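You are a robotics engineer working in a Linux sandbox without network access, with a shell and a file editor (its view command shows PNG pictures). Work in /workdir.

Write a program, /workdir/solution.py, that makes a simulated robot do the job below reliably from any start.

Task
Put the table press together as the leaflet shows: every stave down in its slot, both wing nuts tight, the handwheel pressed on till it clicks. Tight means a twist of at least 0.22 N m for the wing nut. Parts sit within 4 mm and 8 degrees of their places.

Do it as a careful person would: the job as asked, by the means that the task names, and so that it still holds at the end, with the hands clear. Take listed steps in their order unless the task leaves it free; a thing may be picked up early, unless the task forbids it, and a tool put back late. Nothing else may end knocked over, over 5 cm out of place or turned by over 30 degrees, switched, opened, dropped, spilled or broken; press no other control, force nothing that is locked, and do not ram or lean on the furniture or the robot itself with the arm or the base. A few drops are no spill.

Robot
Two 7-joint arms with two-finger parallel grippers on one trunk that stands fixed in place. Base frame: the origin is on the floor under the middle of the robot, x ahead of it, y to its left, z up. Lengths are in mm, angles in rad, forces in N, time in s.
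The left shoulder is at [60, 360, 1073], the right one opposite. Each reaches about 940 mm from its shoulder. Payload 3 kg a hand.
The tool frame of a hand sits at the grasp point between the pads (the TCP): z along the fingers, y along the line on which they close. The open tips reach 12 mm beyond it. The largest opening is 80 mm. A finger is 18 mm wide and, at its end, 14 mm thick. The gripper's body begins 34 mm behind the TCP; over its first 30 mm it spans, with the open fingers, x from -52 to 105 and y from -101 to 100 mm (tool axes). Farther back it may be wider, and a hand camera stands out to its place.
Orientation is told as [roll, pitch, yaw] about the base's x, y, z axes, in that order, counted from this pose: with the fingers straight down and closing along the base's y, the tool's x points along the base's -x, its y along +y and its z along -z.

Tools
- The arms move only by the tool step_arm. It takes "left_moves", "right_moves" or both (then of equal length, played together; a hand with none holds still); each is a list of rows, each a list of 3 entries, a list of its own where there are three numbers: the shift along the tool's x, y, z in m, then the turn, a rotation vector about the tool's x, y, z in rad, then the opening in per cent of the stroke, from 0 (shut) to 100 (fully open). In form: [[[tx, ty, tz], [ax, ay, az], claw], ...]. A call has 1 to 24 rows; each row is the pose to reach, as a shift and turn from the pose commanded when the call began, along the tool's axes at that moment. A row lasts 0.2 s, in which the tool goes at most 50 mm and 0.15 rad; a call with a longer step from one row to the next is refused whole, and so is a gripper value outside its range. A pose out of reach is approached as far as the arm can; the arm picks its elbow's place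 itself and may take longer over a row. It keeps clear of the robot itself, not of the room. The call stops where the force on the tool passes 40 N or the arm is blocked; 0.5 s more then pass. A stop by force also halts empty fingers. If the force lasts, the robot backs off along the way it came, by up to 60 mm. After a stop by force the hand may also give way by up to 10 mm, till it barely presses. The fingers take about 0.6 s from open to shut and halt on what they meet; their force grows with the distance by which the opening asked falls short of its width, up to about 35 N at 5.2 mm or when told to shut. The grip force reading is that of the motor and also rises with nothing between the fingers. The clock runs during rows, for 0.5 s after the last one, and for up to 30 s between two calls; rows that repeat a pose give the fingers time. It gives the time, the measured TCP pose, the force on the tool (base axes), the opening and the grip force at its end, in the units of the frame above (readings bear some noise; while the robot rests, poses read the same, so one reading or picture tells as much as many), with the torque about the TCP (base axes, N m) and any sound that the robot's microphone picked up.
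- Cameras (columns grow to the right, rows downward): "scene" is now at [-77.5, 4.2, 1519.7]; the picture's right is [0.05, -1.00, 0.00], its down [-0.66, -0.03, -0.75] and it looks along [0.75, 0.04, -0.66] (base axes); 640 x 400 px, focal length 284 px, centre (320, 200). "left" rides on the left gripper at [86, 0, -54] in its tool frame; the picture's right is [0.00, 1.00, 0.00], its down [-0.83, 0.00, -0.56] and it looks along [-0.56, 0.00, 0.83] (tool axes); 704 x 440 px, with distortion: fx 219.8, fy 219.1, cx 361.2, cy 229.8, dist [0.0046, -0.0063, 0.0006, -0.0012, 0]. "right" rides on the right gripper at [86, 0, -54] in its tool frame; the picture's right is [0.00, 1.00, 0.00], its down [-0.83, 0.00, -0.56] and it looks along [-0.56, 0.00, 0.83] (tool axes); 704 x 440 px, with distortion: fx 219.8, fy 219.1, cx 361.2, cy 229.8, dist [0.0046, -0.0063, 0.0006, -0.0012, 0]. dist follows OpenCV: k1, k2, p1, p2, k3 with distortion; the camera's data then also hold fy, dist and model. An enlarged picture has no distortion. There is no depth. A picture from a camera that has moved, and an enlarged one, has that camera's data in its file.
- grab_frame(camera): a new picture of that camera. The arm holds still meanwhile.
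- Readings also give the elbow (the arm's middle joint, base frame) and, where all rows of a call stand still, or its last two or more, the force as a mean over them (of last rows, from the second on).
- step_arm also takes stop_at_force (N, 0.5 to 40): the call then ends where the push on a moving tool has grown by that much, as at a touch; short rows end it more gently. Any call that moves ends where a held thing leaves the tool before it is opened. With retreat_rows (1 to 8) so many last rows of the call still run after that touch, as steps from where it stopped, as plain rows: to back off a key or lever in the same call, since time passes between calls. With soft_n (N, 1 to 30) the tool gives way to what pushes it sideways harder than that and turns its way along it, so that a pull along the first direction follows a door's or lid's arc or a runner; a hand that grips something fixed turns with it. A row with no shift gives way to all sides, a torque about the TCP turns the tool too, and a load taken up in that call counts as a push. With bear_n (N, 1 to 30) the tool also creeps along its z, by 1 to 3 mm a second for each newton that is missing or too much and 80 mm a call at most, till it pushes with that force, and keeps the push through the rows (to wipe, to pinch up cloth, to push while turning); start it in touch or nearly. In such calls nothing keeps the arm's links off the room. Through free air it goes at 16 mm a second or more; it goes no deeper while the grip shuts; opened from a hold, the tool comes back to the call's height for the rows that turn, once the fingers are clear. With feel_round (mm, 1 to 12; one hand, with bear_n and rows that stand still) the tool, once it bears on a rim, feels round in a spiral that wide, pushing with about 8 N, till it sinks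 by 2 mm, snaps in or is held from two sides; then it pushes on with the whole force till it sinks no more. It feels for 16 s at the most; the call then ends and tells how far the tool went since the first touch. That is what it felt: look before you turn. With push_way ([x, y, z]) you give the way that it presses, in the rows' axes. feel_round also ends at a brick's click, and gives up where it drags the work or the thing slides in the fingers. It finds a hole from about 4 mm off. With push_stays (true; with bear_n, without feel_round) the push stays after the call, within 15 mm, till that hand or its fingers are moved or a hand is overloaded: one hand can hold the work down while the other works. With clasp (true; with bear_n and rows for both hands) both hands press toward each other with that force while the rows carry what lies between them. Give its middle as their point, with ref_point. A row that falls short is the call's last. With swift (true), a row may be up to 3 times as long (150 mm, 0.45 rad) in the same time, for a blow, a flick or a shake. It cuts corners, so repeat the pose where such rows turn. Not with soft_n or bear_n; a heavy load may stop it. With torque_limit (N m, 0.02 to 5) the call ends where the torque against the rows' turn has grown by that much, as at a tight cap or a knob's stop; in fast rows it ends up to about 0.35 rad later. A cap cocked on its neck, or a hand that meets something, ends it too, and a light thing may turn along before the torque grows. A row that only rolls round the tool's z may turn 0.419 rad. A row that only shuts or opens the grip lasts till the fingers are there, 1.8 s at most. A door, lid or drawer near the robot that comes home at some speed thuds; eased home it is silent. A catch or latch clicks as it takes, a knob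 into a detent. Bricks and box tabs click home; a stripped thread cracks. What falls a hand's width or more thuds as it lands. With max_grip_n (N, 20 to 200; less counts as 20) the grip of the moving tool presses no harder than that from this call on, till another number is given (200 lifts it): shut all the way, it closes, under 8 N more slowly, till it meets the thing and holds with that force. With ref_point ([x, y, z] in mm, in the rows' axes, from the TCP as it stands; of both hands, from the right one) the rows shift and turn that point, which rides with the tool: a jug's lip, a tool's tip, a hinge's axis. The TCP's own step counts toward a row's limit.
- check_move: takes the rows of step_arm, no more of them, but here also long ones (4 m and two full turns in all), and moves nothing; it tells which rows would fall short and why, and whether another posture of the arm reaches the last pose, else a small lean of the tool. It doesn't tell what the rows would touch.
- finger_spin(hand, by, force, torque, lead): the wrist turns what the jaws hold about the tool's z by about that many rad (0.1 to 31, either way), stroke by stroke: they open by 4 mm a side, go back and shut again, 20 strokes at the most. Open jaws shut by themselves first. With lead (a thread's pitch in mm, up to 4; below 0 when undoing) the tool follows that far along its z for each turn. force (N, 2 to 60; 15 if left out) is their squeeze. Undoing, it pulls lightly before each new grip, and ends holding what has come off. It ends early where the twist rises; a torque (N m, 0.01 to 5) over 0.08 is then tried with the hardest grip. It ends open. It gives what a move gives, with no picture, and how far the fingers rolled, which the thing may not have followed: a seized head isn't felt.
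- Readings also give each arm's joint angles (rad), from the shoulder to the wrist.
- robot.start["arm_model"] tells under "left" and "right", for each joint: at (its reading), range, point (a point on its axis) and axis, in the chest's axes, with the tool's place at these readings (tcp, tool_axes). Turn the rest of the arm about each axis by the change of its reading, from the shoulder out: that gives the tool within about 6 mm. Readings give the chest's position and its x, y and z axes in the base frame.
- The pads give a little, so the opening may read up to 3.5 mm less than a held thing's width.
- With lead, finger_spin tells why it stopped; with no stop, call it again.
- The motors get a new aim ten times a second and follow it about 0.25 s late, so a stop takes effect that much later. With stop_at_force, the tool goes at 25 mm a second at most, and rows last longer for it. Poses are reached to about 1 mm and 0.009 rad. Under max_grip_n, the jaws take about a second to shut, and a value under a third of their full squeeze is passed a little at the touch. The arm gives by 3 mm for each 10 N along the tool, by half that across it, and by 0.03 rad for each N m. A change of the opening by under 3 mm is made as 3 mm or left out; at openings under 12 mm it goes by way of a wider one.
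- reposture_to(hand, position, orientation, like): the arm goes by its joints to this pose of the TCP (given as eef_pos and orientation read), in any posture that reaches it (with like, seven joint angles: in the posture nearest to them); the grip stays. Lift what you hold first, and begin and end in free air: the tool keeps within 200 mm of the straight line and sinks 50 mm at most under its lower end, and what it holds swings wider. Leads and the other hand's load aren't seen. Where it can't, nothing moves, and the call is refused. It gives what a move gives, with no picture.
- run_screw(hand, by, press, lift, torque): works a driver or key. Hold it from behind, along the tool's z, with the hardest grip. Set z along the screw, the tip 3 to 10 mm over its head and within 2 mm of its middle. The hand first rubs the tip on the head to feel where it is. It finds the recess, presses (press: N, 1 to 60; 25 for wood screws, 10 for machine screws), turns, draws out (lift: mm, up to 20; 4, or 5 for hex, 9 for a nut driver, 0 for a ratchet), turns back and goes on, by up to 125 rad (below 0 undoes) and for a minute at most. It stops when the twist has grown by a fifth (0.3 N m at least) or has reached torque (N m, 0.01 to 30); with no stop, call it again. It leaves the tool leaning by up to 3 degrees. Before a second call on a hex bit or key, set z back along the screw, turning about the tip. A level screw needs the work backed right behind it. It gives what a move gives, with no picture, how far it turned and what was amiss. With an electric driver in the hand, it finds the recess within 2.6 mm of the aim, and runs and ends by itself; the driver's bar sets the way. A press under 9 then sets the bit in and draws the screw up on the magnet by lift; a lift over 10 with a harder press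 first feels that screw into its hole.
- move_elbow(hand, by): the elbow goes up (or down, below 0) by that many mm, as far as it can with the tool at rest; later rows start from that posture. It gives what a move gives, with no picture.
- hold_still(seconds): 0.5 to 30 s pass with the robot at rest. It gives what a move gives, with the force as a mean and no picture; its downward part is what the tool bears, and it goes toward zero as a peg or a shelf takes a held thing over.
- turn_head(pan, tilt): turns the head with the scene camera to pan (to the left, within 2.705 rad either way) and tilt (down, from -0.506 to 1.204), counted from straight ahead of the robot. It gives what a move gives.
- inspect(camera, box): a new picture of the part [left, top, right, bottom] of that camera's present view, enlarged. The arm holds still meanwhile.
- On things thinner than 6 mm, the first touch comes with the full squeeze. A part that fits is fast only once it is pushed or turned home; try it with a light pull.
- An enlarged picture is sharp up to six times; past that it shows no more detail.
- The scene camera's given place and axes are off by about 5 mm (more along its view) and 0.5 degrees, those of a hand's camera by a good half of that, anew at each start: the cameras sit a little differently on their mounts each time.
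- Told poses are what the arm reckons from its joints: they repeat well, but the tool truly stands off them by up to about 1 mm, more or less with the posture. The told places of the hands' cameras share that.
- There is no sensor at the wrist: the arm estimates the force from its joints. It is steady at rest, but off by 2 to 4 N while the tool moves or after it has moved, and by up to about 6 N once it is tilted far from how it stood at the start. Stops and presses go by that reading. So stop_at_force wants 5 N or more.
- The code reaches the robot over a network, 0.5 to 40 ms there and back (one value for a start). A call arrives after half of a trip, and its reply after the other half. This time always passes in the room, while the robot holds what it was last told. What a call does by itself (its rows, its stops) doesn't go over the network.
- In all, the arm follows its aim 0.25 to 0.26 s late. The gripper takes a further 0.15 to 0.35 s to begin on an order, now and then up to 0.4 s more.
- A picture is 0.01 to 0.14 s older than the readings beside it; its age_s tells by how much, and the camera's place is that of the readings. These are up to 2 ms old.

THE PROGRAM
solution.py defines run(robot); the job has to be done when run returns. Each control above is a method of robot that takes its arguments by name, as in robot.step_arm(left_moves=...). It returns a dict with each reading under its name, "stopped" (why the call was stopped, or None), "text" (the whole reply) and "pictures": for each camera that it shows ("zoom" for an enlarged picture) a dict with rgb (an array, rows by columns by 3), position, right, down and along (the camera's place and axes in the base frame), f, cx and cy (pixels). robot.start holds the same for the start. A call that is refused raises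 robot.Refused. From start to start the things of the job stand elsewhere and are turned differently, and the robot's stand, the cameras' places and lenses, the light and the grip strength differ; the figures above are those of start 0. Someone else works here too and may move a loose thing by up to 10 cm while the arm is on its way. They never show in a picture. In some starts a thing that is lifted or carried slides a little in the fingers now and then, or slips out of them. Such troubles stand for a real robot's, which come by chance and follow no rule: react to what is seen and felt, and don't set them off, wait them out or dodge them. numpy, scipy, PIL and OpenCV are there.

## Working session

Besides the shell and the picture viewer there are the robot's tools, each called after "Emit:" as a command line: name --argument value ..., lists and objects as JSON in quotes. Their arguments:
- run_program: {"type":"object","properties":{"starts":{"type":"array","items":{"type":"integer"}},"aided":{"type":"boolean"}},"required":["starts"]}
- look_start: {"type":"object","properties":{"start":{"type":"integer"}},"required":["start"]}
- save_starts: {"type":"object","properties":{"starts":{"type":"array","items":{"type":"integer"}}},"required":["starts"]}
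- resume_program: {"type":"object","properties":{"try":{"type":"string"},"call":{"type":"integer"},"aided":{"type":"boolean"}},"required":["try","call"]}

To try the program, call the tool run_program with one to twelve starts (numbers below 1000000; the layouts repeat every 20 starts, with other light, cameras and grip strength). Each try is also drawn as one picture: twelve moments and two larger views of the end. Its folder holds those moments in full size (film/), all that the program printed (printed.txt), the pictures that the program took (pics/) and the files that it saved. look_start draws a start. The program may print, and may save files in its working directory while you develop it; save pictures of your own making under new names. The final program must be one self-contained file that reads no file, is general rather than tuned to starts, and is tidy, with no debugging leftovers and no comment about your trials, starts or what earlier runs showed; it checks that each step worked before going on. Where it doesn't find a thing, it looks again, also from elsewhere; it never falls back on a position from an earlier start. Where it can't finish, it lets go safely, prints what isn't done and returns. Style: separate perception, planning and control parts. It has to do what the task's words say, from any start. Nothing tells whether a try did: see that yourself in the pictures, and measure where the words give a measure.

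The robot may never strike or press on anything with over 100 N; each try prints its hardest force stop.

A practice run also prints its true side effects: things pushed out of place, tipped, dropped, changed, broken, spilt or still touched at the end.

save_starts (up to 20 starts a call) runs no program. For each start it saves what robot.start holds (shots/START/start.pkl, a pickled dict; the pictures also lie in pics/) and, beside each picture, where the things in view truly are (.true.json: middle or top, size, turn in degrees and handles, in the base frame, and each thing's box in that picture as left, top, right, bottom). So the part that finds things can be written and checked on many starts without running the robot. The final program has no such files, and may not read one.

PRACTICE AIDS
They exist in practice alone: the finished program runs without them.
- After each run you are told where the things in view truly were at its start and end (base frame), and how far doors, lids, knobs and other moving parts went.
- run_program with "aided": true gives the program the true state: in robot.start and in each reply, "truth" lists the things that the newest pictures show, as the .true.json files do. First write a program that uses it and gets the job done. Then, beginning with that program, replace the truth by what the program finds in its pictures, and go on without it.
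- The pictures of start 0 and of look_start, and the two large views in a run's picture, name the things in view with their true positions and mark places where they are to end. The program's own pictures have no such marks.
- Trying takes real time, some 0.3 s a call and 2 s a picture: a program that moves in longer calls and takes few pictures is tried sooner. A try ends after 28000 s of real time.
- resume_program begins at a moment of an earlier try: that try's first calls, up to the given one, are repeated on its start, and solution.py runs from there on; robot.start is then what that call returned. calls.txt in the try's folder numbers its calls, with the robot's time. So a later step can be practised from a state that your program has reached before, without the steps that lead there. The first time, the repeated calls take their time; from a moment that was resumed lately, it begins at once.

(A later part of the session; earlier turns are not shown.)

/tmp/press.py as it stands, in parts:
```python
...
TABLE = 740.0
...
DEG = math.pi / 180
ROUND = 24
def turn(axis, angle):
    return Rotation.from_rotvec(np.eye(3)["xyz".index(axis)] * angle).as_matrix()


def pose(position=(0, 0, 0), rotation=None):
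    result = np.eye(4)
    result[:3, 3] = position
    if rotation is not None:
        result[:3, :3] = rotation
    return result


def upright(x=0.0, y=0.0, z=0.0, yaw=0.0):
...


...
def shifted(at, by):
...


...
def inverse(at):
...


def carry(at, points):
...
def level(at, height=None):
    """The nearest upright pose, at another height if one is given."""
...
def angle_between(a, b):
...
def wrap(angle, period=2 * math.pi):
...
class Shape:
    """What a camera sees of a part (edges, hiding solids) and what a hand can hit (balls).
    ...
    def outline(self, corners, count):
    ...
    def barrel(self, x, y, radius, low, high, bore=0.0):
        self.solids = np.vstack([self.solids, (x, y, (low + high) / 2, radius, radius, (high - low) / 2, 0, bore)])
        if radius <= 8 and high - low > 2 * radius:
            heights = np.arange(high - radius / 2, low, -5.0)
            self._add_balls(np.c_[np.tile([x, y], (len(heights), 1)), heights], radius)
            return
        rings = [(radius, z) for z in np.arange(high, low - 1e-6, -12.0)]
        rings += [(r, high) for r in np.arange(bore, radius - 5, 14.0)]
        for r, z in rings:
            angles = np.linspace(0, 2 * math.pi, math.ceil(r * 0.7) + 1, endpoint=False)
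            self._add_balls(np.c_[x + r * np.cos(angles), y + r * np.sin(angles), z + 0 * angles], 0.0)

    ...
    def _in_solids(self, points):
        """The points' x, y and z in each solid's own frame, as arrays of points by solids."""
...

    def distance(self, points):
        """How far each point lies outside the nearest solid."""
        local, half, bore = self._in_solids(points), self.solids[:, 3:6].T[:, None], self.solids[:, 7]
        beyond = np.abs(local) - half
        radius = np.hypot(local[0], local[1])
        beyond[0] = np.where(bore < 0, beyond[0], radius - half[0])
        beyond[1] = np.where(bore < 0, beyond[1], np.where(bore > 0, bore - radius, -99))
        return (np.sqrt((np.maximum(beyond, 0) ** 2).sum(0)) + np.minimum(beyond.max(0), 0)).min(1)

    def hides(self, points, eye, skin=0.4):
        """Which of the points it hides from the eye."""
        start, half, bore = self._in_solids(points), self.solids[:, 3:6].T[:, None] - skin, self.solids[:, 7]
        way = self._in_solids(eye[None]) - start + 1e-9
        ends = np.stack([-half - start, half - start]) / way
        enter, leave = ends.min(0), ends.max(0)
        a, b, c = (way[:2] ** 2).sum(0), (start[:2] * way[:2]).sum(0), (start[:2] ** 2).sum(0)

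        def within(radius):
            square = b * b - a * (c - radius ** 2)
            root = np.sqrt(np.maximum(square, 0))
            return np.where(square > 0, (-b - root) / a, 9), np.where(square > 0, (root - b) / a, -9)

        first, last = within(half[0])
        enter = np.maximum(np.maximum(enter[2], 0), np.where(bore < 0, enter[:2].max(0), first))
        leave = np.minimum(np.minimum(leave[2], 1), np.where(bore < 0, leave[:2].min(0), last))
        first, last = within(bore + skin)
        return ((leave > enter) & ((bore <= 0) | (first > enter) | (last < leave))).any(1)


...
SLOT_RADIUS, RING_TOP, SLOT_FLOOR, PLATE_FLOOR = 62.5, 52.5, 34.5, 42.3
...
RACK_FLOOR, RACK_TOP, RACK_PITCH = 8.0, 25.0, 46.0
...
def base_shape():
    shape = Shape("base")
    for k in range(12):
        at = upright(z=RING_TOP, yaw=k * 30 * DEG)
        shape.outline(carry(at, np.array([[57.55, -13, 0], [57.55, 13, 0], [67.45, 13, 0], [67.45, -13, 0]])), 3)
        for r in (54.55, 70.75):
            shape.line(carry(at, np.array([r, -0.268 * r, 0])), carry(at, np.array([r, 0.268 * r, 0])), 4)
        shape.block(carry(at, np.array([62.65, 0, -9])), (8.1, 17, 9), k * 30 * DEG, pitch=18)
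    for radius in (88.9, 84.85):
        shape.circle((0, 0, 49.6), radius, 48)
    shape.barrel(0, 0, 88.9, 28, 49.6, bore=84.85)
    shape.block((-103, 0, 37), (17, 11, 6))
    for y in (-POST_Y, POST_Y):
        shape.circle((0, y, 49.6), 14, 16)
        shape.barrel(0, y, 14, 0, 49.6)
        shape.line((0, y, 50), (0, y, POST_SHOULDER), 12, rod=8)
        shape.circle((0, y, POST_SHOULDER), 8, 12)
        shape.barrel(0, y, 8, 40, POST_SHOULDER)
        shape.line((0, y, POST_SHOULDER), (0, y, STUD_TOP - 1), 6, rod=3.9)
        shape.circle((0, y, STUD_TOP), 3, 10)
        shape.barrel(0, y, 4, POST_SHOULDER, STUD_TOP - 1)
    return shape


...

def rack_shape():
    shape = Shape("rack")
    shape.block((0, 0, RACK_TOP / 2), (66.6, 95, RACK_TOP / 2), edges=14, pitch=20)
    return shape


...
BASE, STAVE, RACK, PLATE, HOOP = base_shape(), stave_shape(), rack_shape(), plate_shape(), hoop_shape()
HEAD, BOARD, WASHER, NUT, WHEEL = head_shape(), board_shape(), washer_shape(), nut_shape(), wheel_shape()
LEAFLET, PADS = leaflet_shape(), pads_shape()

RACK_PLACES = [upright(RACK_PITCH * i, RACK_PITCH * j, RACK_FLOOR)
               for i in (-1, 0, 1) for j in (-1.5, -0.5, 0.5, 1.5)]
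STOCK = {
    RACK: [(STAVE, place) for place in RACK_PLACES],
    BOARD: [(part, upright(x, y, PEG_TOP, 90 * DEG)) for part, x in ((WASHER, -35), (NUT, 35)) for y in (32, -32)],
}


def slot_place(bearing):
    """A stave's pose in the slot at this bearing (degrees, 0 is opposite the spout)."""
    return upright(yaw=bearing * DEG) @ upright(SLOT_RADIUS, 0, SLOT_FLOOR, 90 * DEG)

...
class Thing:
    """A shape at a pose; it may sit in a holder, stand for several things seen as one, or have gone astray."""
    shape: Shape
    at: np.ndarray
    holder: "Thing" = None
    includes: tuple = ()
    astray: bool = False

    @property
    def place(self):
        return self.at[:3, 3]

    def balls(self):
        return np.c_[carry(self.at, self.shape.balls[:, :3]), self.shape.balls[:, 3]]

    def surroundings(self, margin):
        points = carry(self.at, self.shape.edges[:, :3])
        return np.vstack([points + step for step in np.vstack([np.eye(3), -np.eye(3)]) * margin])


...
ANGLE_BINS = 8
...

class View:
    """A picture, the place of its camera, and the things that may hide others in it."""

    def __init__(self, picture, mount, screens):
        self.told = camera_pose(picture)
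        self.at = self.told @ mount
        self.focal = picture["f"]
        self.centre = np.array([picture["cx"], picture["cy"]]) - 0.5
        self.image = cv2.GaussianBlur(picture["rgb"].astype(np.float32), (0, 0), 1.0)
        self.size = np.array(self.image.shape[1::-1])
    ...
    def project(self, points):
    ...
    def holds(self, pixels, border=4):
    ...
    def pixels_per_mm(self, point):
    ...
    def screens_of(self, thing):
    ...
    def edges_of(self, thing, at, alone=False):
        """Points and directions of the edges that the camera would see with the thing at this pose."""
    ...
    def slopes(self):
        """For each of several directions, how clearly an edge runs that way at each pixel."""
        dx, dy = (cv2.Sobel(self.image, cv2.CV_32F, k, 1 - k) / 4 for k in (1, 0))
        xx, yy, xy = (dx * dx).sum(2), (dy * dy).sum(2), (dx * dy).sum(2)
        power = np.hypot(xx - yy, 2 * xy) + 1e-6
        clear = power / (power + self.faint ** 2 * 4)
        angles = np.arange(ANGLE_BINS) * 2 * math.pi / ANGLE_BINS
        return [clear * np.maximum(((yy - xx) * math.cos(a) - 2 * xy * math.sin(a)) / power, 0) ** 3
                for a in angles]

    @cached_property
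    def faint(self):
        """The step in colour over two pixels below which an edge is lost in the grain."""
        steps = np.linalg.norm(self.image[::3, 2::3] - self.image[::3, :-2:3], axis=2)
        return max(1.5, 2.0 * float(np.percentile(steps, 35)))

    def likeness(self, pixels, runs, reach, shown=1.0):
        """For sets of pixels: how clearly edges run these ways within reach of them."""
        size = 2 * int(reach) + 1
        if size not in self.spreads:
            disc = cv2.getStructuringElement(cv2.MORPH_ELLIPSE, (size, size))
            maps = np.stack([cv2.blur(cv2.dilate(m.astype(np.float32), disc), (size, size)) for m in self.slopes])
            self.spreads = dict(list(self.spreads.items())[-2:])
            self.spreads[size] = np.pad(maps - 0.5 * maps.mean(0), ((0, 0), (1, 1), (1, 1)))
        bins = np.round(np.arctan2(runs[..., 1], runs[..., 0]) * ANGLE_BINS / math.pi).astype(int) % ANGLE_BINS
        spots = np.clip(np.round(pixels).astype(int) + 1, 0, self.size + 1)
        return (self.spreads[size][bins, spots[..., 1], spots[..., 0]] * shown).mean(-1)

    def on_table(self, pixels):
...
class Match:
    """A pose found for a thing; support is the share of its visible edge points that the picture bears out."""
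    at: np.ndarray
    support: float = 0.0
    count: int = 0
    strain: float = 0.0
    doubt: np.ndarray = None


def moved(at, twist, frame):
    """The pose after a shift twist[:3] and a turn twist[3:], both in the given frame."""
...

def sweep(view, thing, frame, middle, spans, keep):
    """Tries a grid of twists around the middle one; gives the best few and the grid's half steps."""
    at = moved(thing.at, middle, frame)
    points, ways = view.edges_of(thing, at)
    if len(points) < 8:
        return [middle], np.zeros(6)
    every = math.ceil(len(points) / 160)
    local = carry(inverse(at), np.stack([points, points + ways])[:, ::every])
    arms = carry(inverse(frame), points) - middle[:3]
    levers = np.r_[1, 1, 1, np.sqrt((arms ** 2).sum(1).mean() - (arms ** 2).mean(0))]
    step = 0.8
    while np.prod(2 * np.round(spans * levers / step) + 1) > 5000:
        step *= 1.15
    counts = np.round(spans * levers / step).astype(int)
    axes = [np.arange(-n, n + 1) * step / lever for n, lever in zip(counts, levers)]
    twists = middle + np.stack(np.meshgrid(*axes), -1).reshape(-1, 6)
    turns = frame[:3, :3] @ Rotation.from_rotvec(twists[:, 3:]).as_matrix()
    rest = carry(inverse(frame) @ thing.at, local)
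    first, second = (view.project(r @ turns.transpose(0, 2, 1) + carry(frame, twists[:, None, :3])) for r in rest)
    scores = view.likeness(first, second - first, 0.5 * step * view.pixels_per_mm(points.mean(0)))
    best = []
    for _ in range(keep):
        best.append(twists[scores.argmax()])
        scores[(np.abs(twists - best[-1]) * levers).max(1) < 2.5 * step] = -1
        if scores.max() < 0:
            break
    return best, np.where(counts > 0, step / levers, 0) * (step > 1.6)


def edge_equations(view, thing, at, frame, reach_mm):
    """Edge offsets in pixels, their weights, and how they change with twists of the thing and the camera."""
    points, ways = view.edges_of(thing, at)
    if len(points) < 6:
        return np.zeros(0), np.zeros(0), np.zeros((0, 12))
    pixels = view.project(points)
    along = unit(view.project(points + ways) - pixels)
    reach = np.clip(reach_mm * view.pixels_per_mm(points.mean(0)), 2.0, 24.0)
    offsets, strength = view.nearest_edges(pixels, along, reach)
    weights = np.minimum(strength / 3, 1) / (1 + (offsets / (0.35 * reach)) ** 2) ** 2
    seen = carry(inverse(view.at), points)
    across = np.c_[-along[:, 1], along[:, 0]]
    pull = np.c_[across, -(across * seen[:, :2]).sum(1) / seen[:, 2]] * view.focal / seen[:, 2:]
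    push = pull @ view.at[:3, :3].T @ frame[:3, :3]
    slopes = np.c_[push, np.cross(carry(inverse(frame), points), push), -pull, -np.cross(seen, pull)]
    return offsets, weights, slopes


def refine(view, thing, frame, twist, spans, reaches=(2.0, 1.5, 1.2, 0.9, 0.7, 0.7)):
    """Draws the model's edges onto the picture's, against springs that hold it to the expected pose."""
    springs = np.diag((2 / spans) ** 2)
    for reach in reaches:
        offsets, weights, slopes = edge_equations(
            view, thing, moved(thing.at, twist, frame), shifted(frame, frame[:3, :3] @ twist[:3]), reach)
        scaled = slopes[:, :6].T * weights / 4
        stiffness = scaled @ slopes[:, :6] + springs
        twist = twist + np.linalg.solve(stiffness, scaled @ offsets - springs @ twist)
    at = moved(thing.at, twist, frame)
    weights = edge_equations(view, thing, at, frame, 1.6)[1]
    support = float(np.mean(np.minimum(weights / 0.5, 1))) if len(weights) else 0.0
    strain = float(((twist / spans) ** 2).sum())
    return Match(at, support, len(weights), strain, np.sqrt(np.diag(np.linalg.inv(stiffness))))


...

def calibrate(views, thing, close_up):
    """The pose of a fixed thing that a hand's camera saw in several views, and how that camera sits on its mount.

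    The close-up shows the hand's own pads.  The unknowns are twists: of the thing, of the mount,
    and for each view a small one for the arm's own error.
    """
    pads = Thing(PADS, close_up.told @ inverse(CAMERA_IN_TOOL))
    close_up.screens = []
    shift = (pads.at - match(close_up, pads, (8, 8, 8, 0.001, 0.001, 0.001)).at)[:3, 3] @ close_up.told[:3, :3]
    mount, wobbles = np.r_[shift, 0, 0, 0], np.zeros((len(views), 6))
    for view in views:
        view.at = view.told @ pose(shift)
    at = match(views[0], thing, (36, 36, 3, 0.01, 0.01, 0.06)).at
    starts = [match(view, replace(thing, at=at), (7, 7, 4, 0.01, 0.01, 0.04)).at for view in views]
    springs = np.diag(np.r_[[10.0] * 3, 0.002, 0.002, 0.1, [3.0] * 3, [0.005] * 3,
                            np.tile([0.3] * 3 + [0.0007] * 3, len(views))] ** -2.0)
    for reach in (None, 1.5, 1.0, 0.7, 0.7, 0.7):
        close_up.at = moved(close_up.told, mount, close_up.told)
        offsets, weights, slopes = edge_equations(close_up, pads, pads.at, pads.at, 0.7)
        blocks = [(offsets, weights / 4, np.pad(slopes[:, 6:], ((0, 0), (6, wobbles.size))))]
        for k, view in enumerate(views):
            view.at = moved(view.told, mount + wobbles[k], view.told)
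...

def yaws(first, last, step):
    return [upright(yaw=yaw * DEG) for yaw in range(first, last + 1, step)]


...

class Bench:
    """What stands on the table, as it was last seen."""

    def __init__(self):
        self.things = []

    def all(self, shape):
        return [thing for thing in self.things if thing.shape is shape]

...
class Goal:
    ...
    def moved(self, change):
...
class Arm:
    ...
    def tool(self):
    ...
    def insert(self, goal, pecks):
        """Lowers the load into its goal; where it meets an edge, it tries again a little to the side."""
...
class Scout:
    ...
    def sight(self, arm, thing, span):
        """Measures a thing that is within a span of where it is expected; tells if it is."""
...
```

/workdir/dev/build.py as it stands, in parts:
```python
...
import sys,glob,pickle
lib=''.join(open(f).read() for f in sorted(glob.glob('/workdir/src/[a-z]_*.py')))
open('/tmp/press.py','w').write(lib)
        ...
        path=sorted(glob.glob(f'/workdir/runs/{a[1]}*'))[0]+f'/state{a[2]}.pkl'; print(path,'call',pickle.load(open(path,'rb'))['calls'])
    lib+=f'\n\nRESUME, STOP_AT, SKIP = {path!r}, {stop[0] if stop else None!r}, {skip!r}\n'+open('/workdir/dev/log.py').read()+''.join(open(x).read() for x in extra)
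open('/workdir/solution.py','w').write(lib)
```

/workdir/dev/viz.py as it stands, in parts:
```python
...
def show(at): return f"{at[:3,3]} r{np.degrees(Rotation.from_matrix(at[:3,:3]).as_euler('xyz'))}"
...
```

View /tmp/a.png

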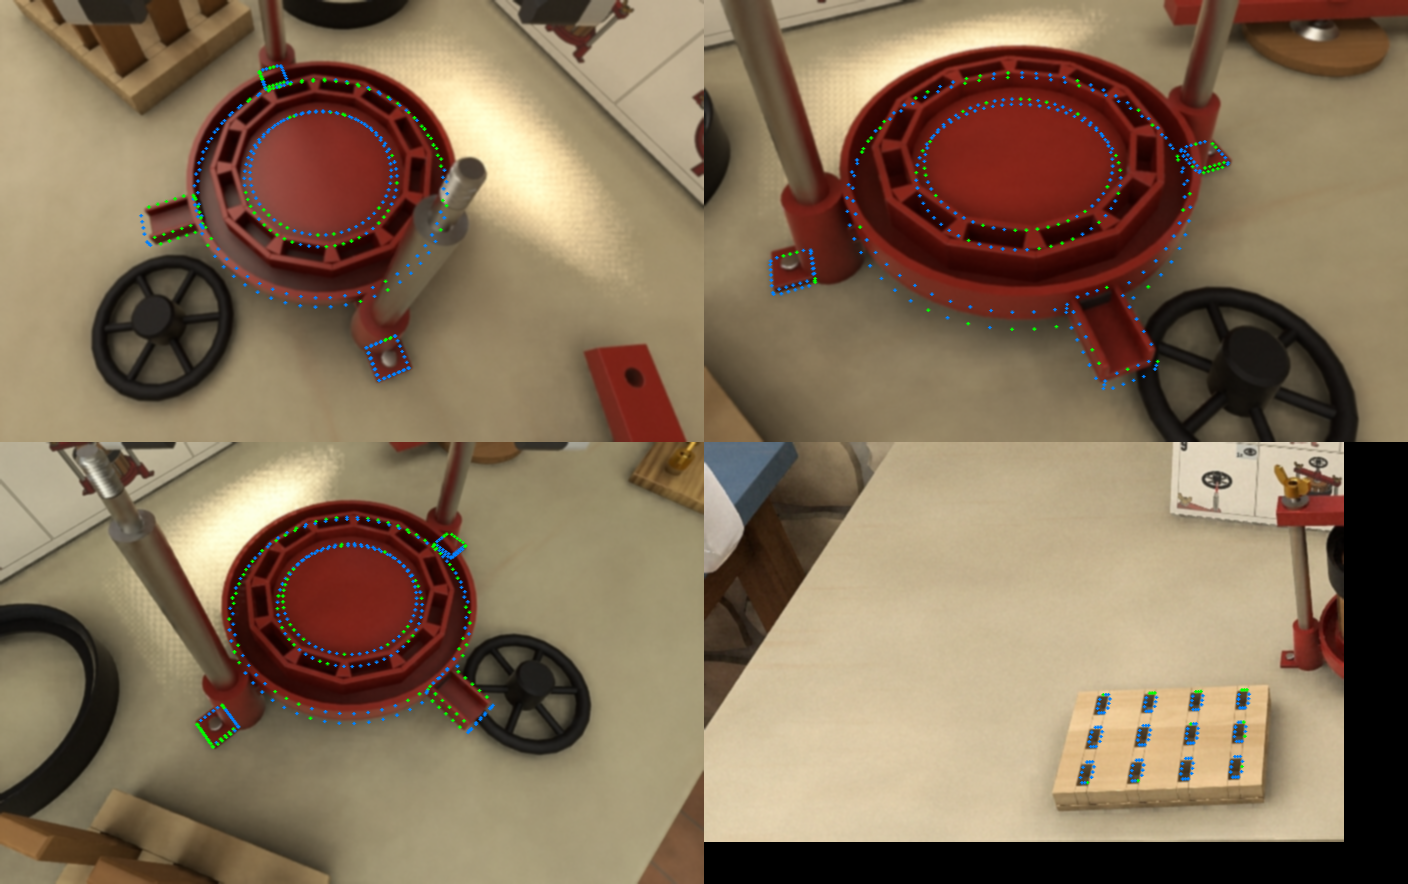

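```bash
cd /workdir && cp -r src /tmp/src_027 && cat > dev/ed.py <<'E'
def sub(f,a,b,n=1):
    f='/workdir/src/'+{'a':'a_geometry.py','b':'b_perception.py','c':'c_planning.py','d':'d_control.py','e':'e_job.py'}[f] if len(f)==1 else f
    s=open(f).read(); assert a in s,(f,a); assert n==0 or s.count(a)==1,(f,a,s.count(a)); open(f,'w').write(s.replace(a,b))
def block(f,start,end,new):
    """replaces from the text start up to (not including) the text end"""
    f='/workdir/src/'+{'a':'a_geometry.py','b':'b_perception.py','c':'c_planning.py','d':'d_control.py','e':'e_job.py'}[f] if len(f)==1 else f
    s=open(f).read(); assert s.count(start)==1,(start,s.count(start)); i=s.index(start); j=s.index(end,i+1) if end else len(s); open(f,'w').write(s[:i]+new+s[j:])
E
cat > /tmp/e1.py <<'E'
import sys; sys.path.insert(0,'/workdir/dev')
from ed import *
# ---------------- geometry
sub('a','for z in np.arange(high, low - 1e-6, -12.0)]','for z in np.linspace(high, low, math.ceil((high - low) / 13) + 1)]')
block('a','    def distance(self, points):','    def hides(','''    def _beyond_solids(self, points):
        """How far the points lie beyond each solid's bounds: two across it, and one in height."""
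        local, half, bore = self._in_solids(points), self.solids[:, 3:6].T[:, None], self.solids[:, 7]
        beyond = np.abs(local) - half
        radius = np.hypot(local[0], local[1])
        beyond[0] = np.where(bore < 0, beyond[0], radius - half[0])
        beyond[1] = np.where(bore < 0, beyond[1], np.where(bore > 0, bore - radius, -99))
        return beyond

    def distance(self, points):
        """How far each point lies outside the nearest solid."""
        beyond = self._beyond_solids(points)
        return (np.sqrt((np.maximum(beyond, 0) ** 2).sum(0)) + np.minimum(beyond.max(0), 0)).min(1)

    def tops(self, points, margin):
        """The height of its top above or below each point, or within a margin of that."""
        over = self._beyond_solids(points)[:2].max(0) < margin
        return np.where(over, self.solids[:, 2] + self.solids[:, 5], -np.inf).max(1)

    @cached_property
    def centre(self):
        volumes = self.solids[:, 3:6].prod(1)
        return volumes @ self.solids[:, :3] / volumes.sum()

    @cached_property
    def radius(self):
        return np.linalg.norm(self.balls[:, :3] - self.centre, axis=1).max()

    def lying(self, rotation):
        """Its pose, turned like this, with its centre over the origin and its lowest point at that height."""
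        lowest = (self.balls[:, :3] @ rotation[2] - self.balls[:, 3] * (rotation[2, 2] < 0.9)).min()
        return pose((*-(rotation @ self.centre)[:2], -lowest), rotation)

''')
sub('a','''    shape.barrel(0, 0, 88.9, 28, 49.6, bore=84.85)
''','''    shape.barrel(0, 0, 88.9, 31, 49.6, bore=84.85)
    shape.barrel(0, 0, 84.85, 31, SLOT_FLOOR)
    shape.barrel(0, 0, 53, SLOT_FLOOR, PLATE_FLOOR)
''')
sub('a','''        shape.barrel(0, y, 14, 0, 49.6)
''','''        shape.barrel(0, y, 14, 0, 49.6)
        shape.block((0, 1.2 * y, 2), (9, 10, 2), pitch=10)
''')
sub('a','''def rack_shape():
    shape = Shape("rack")
    shape.block((0, 0, RACK_TOP / 2), (66.6, 95, RACK_TOP / 2), edges=14, pitch=20)
''','''RACK_PLACES = [upright(RACK_PITCH * i, RACK_PITCH * j, RACK_FLOOR)
               for i in (-1, 0, 1) for j in (-1.5, -0.5, 0.5, 1.5)]


def rack_shape():
    shape = Shape("rack")
    shape.block((0, 0, RACK_TOP / 2), (66.6, 95, RACK_TOP / 2), edges=14, pitch=14)
    mouth = np.array([[-13, -5, 0], [13, -5, 0], [13, 5, 0], [-13, 5, 0]])
    for place in RACK_PLACES:
        shape.outline(carry(level(place, RACK_TOP), mouth), 2)
''')
sub('a','''RACK_PLACES = [upright(RACK_PITCH * i, RACK_PITCH * j, RACK_FLOOR)
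               for i in (-1, 0, 1) for j in (-1.5, -0.5, 0.5, 1.5)]
STOCK''','STOCK')
sub('a','''    def balls(self):
''','''    @property
    def centre(self):
        return carry(self.at, self.shape.centre)

    def balls(self):
''')
# ---------------- perception
sub('b','''class View:
''','''def direction_bins(runs):
    return np.round(np.arctan2(runs[..., 1], runs[..., 0]) * ANGLE_BINS / math.pi).astype(int) % ANGLE_BINS


class View:
''')
sub('b','''        return [clear * np.maximum(((yy - xx) * math.cos(a) - 2 * xy * math.sin(a)) / power, 0) ** 3
                for a in angles]
''','''        return [clear * np.maximum(((yy - xx) * math.cos(a) - 2 * xy * math.sin(a)) / power, 0) ** 3
                for a in angles]

    def overlook(self, things):
        """Wipes out the slopes that these things account for."""
        for thing in things:
            points, ways = self.edges_of(thing, thing.at)
            strokes = self.project(points[:, None] + ways[:, None] * [[-6], [6]])
            bins = direction_bins(strokes[:, 1] - strokes[:, 0])
            width = int(np.clip(2.6 * self.pixels_per_mm(thing.place), 3, 15))
            for k, slope in enumerate(self.slopes):
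                alike = strokes[np.abs(wrap(bins - k, ANGLE_BINS)) <= 1]
                cv2.polylines(slope, list(alike.round().astype(np.int32)), False, 0, width)
        self.spreads = {}
''')
sub('b','''        bins = np.round(np.arctan2(runs[..., 1], runs[..., 0]) * ANGLE_BINS / math.pi).astype(int) % ANGLE_BINS
        spots''','        spots')
sub('b','''        return (self.spreads[size][bins, spots[..., 1], spots[..., 0]] * shown).mean(-1)
''','''        return (self.spreads[size][direction_bins(runs), spots[..., 1], spots[..., 0]] * shown).mean(-1)

    def scores(self, thing, at, shifts, step, bare=None):
        """How well the thing fits the picture after each of these shifts, which lie a step apart."""
        points, ways = self.edges_of(thing, at, alone=True)
        every = math.ceil(len(points) / 90)
        points, ways = points[::every], ways[::every]
        pixels = self.project(points + shifts[:, None])
        spots = np.clip(pixels, 0, self.size).astype(int) // 4
        return self.likeness(pixels, self.project(points + ways) - self.project(points),
                             0.5 * step * min(self.pixels_per_mm(at[:3, 3]), 12),
                             1.0 if bare is None else bare[spots[..., 1], spots[..., 0]])
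''')
block('b','def sweep(view','def edge_equations','''def sweep(views, thing, frame, middle, spans, keep):
    """Tries a grid of twists around the middle one; gives the best few and the grid's half steps."""
    at = moved(thing.at, middle, frame)
    sights = [(view, *view.edges_of(thing, at)) for view in views]
    sights = [sight for sight in sights if len(sight[1]) >= 8]
    if not sights:
        return [middle], np.zeros(6)
    arms = carry(inverse(frame), np.vstack([sight[1] for sight in sights])) - middle[:3]
    levers = np.r_[1, 1, 1, np.sqrt((arms ** 2).sum(1).mean() - (arms ** 2).mean(0))]
    step = 0.8
    while np.prod(2 * np.round(spans * levers / step) + 1) > 5000:
        step *= 1.15
    counts = np.round(spans * levers / step).astype(int)
    axes = [np.arange(-n, n + 1) * step / lever for n, lever in zip(counts, levers)]
    twists = middle + np.stack(np.meshgrid(*axes), -1).reshape(-1, 6)
    turns = frame[:3, :3] @ Rotation.from_rotvec(twists[:, 3:]).as_matrix()
    scores, best = 0, []
    for view, points, ways in sights:
        strokes = np.stack([points, points + ways])[:, ::math.ceil(len(points) / 160)]
        first, second = (view.project(ends @ turns.transpose(0, 2, 1) + carry(frame, twists[:, None, :3]))
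                         for ends in carry(inverse(frame) @ thing.at @ inverse(at), strokes))
        reach = 0.5 * step * view.pixels_per_mm(points.mean(0))
        scores += view.likeness(first, second - first, reach) * len(points) / len(arms)
    while len(best) < keep and scores.max() > -1:
        best.append(twists[scores.argmax()])
        scores[(np.abs(twists - best[-1]) * levers).max(1) < 2.5 * step] = -1
    return best, np.where(counts > 0, step / levers, 0) * (step > 1.6)


''')
block('b','def refine(view','def calibrate','''def refine(views, thing, frame, twist, spans, reaches=(2.0, 1.5, 1.2, 0.9, 0.7, 0.7)):
    """Draws the model's edges onto the pictures', against springs that hold it to the expected pose."""
    def equations(reach):
        at, pivot = moved(thing.at, twist, frame), shifted(frame, frame[:3, :3] @ twist[:3])
        return map(np.concatenate, zip(*(edge_equations(view, thing, at, pivot, reach) for view in views)))

    springs = np.diag((2 / spans) ** 2)
    for offsets, weights, slopes in map(equations, reaches):
        scaled = slopes[:, :6].T * weights / 4
        twist = twist + np.linalg.solve(scaled @ slopes[:, :6] + springs, scaled @ offsets - springs @ twist)
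    _, weights, _ = equations(1.6)
    support = float(np.mean(np.minimum(weights / 0.5, 1))) if len(weights) else 0.0
    return Match(moved(thing.at, twist, frame), support, len(weights), float(((twist / spans) ** 2).sum()))


def match(views, thing, spans, frame=None, keep=3):
    """Finds the thing within these spans (3 shifts, 3 turns, in its own or the given frame) of its pose."""
    frame = thing.at if frame is None else frame
    spans = np.array(spans, float)
    starts, finer = sweep(views, thing, frame, np.zeros(6), spans, keep)
    while finer.any():
        found = [sweep(views, thing, frame, start, finer, 1) for start in starts]
        starts, finer = [f[0][0] for f in found], found[0][1]
    matches = [refine(views, thing, frame, start, spans) for start in [np.zeros(6)] + starts]
    return max(matches, key=lambda m: (m.support - 0.04 * m.strain) * min(m.count, 0.8 * matches[0].count + 1))


def match_held(view, thing, tool):
    """The pose of a part in the fingers: where it was, unless the picture clearly shows that it has slid."""
    if thing.shape is STAVE and abs(thing.at[:3, 1] @ tool[:3, 1]) > 0.7:
        # Seen edge on, a stave shows how far it has slid along its length, and little else.
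        frame, spans = pose(tool[:3, 3], thing.at[:3, :3]), np.array([0.3, 1.0, 1.0, 0.02, 0.003, 0.01])
        found, *slid = (refine([view], Thing(STAVE, thing.at @ upright(z=-by), includes=(thing,)), frame, np.zeros(6),
                               spans, (1.2, 0.9, 0.7, 0.7)) for by in (0, *np.arange(-9, 28, 1.5)))
        slid = max(slid, key=lambda m: (m.support - 0.5) * m.count)
        return slid if slid.support > found.support + 0.1 else found
    spin, swing = 0.01 if thing.shape.symmetry == ROUND else 0.08, min(12 / thing.shape.radius, 0.4)
    found = match([view], thing, (3, 0.7, 3, 0.025, 0.06, spin), tool)
    for spans in ((14, 1, 20, 0.03, 0.35, spin), (5, 2, 7, swing, swing, swing)):
        slid = match([view], thing, spans, tool) if found.support < 0.8 else found
        found = slid if slid.support > found.support + 0.1 else found
    return found


def rests_of(shape, turns, *lies):
    """The poses in which a shape may rest on a level top: upright, or laid over by these rotations."""
    return [upright(yaw=yaw * DEG) @ (np.eye(4) if lie is None else shape.lying(lie))
            for lie in lies for yaw in turns]


RESTS = {shape.name: rests_of(shape, turns, None) for shape, turns in (
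    (BASE, range(-15, 16, 5)), (RACK, range(-50, 51, 5)), (BOARD, range(-54, 55, 6)), (LEAFLET, range(-24, 25, 2)),
    (PLATE, [0]), (HOOP, [0]), (WASHER, [0]), (WHEEL, range(0, 60, 15)), (HEAD, range(0, 180, 5)),
    (NUT, range(0, 180, 15)), (STAVE, range(0, 180, 15)))}
RESTS[STAVE.name] += rests_of(STAVE, range(0, 180, 5), turn("x", 90 * DEG), turn("y", 90 * DEG))
RESTS[NUT.name] += rests_of(NUT, range(0, 360, 15), turn("x", 90 * DEG), turn("x", 124 * DEG))


def tiles_of(area, size):
    """The middles of the tiles, at most so wide, that cover an area; and the tiles' half sizes."""
    marks = [np.linspace(a, b, 2 * math.ceil((b - a) / size) + 1) for a, b in area]
    return [np.array([x, y, TABLE]) for x, y in product(*(m[1::2] for m in marks))], [m[1] - m[0] for m in marks]


def search(view, thing, area, step=6.0):
    """Scores the places on an area of the bare table for a thing; gives the best of each tile and rest."""
    bare = view.bare(view.screens_of(thing))
    middles, halves = tiles_of(area, 130)
    shifts = np.stack(np.meshgrid(*(np.arange(-half, half, step) for half in halves), 0), -1).reshape(-1, 3)
    for middle, rest in product(middles, RESTS[thing.shape.name]):
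        scale = view.pixels_per_mm(middle)
        if scale < 12 and view.holds(view.project(middle), -60 * scale):
            scores = view.scores(thing, shifted(rest, middle), shifts, step, bare)
            yield scores.max(), shifted(rest, middle + shifts[scores.argmax()]), [view]


def distinct(hits, thing, count, apart):
    """The best few hits that differ from one another, each as a thing at that pose and its views."""
    chosen = []
    for _, at, views in sorted(hits, key=lambda hit: -hit[0]):
        guess = Thing(thing.shape, at, includes=(thing, *thing.includes))
        if all(np.linalg.norm(guess.centre - other.centre) + 3 * apart * angle_between(at, other.at) > apart
               for other, _ in chosen):
            chosen.append((guess, views))
        if len(chosen) == count:
            break
    return chosen


def find(thing, looks):
    """Matches, the best first, for a thing that may be anywhere on the areas that these views show."""
    hits = [hit for view, area in looks for hit in search(view, thing, area)]
    matches = [match(views, guess, (7, 7, 2, 0.01, 0.01, 0.1), pose(guess.centre), keep=1)
               for guess, views in distinct(hits, thing, 6, 20)]
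    return sorted([Match(thing.at), *matches], key=lambda m: -m.support * m.count ** 0.5)


TIPS = Rotation.from_rotvec([np.zeros(3)] + [
    angle * DEG * turn("z", heading * DEG)[:, 0] for angle in (6, 12, 20, 30, 42, 56, 70) for heading in range(0, 360, 45)
]).as_matrix()


def landings(shape, things, middle, half, step):
    """How a part may lie on a tile with the things on it: at each spot, tipped so that its centre is lowest.

    Gives poses with the part's centre at the origin, each with the places for that centre.
    """
    count = math.ceil((half + shape.radius) / step) + 1
    marks = np.arange(-count, count + 1) * step
    grid = np.stack(np.meshgrid(marks, marks, 0, indexing="ij"), -1).reshape(-1, 3)
    relief = np.max([np.full(len(grid), TABLE)] + [
        thing.place[2] + thing.shape.tops(carry(inverse(level(thing.at)), middle + grid), step / 2) for thing in things], 0)
    spots = np.flatnonzero(np.abs(grid).max(1) <= half)
    balls = shape.balls[::math.ceil(len(shape.balls) / 130)]
    for rest in RESTS[shape.name]:
        heading = turn("z", math.atan2(*(rest[1::-1, 2] + 0.01 * rest[1::-1, 0])))
        rotations = heading @ TIPS @ heading.T @ rest[:3, :3]
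        heights = np.array([
            (relief[spots[:, None] + np.round(arms[:, :2] / step).astype(int) @ (len(marks), 1)]
             - arms[:, 2] + balls[:, 3]).max(1) for arms in (balls[:, :3] - shape.centre) @ rotations.transpose(0, 2, 1)])
        lowest = (heights + 0.3 * (np.arange(len(TIPS)) > 0)[:, None]).argmin(0)
        flat = TABLE + carry(rest, shape.centre)[2]
        for k, height, kept in [(k, heights[k], lowest == k) for k in np.unique(lowest)] + [
                (0, np.full(len(spots), flat), (lowest > 0) | (heights[0] > flat + 2))]:
            if kept.any():
                yield pose(-rotations[k] @ shape.centre, rotations[k]), np.c_[(middle + grid[spots])[:, :2], height][kept]


def find_fallen(thing, views, area, likely, step=4.0):
    """The best match for a part that may lie anyhow on an area or on the things there, or at a likely pose."""
    known, hits = views[0].screens_of(thing), []
    for view in views:
        view.overlook(known)
    middles, halves = tiles_of(area, 100)
    for middle in middles:
        for at, places in landings(thing.shape, known, middle, max(halves), step):
            usual = np.median(places, 0)
            scores = sum(view.scores(thing, shifted(at, usual), places - usual, step) for view in views)
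            hits.append((scores.max(), shifted(at, places[scores.argmax()]), views))
    swing = min(7 / thing.shape.radius, 0.35)
    guesses = distinct(hits, thing, 14, 12) + distinct([(0, at, views) for at in likely], thing, len(likely), 3)
    matches = [match(views, guess, (4, 4, 5, swing, swing, swing), pose(guess.centre), keep=1) for guess, _ in guesses]

    def merit(found):
        sights = [(view, *view.edges_of(thing, found.at)) for view in views]
        return sum(len(points) * view.likeness(view.project(points), view.project(points + ways) - view.project(points),
                                               0.8 * view.pixels_per_mm(points[0]))
                   for view, points, ways in sights if len(points)) / math.sqrt(found.count + 1) * found.support

    return max(matches, key=merit)


''')
sub('b','''    strain: float = 0.0
    doubt: np.ndarray = None
''','''    strain: float = 0.0
''')
sub('b','match(close_up, pads,','match([close_up], pads,')
sub('b','match(views[0], thing, (36','match(views[:1], thing, (36')
sub('b','[match(view, replace(thing','[match([view], replace(thing')
block('b','def yaws(first','class Bench','')
E
python3 /tmp/e1.py && python3 dev/build.py - && python3 -c "
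import sys; sys.path.insert(0,'/tmp')
from press import *
for s in (STAVE,NUT,WASHER,PLATE,HOOP,HEAD,WHEEL,BASE,RACK): print(s.name,s.centre.round(1),round(s.radius),len(s.balls),len(s.edges),len(RESTS[s.name]), s.lying(np.eye(3))[:3,3].round(1))"
```

```text
stave [ 0.  0. 50.] 52 60 168 84 [-0. -0. -0.]
wing nut [0.  0.  7.7] 26 49 124 60 [-0. -0. -0.]
washer [0. 0. 2.] 13 27 80 1 [-0. -0. -0.]
strainer plate [0.  0.  5.6] 53 167 106 1 [-0. -0. -0.]
hoop [ 0.   0.  15.5] 77 366 168 1 [-0. -0. -0.]
press head [ 0.   0.  23.3] 120 416 218 36 [-0. -0. -0.]
handwheel [0.  0.  8.4] 43 136 144 4 [-0. -0. -0.]
base [-0.9 -0.  44.1] 196 1013 484 7 [ 0.9  0.  -0. ]
rack [ 0.   0.  12.5] 117 217 220 21 [-0. -0. -0.]
```

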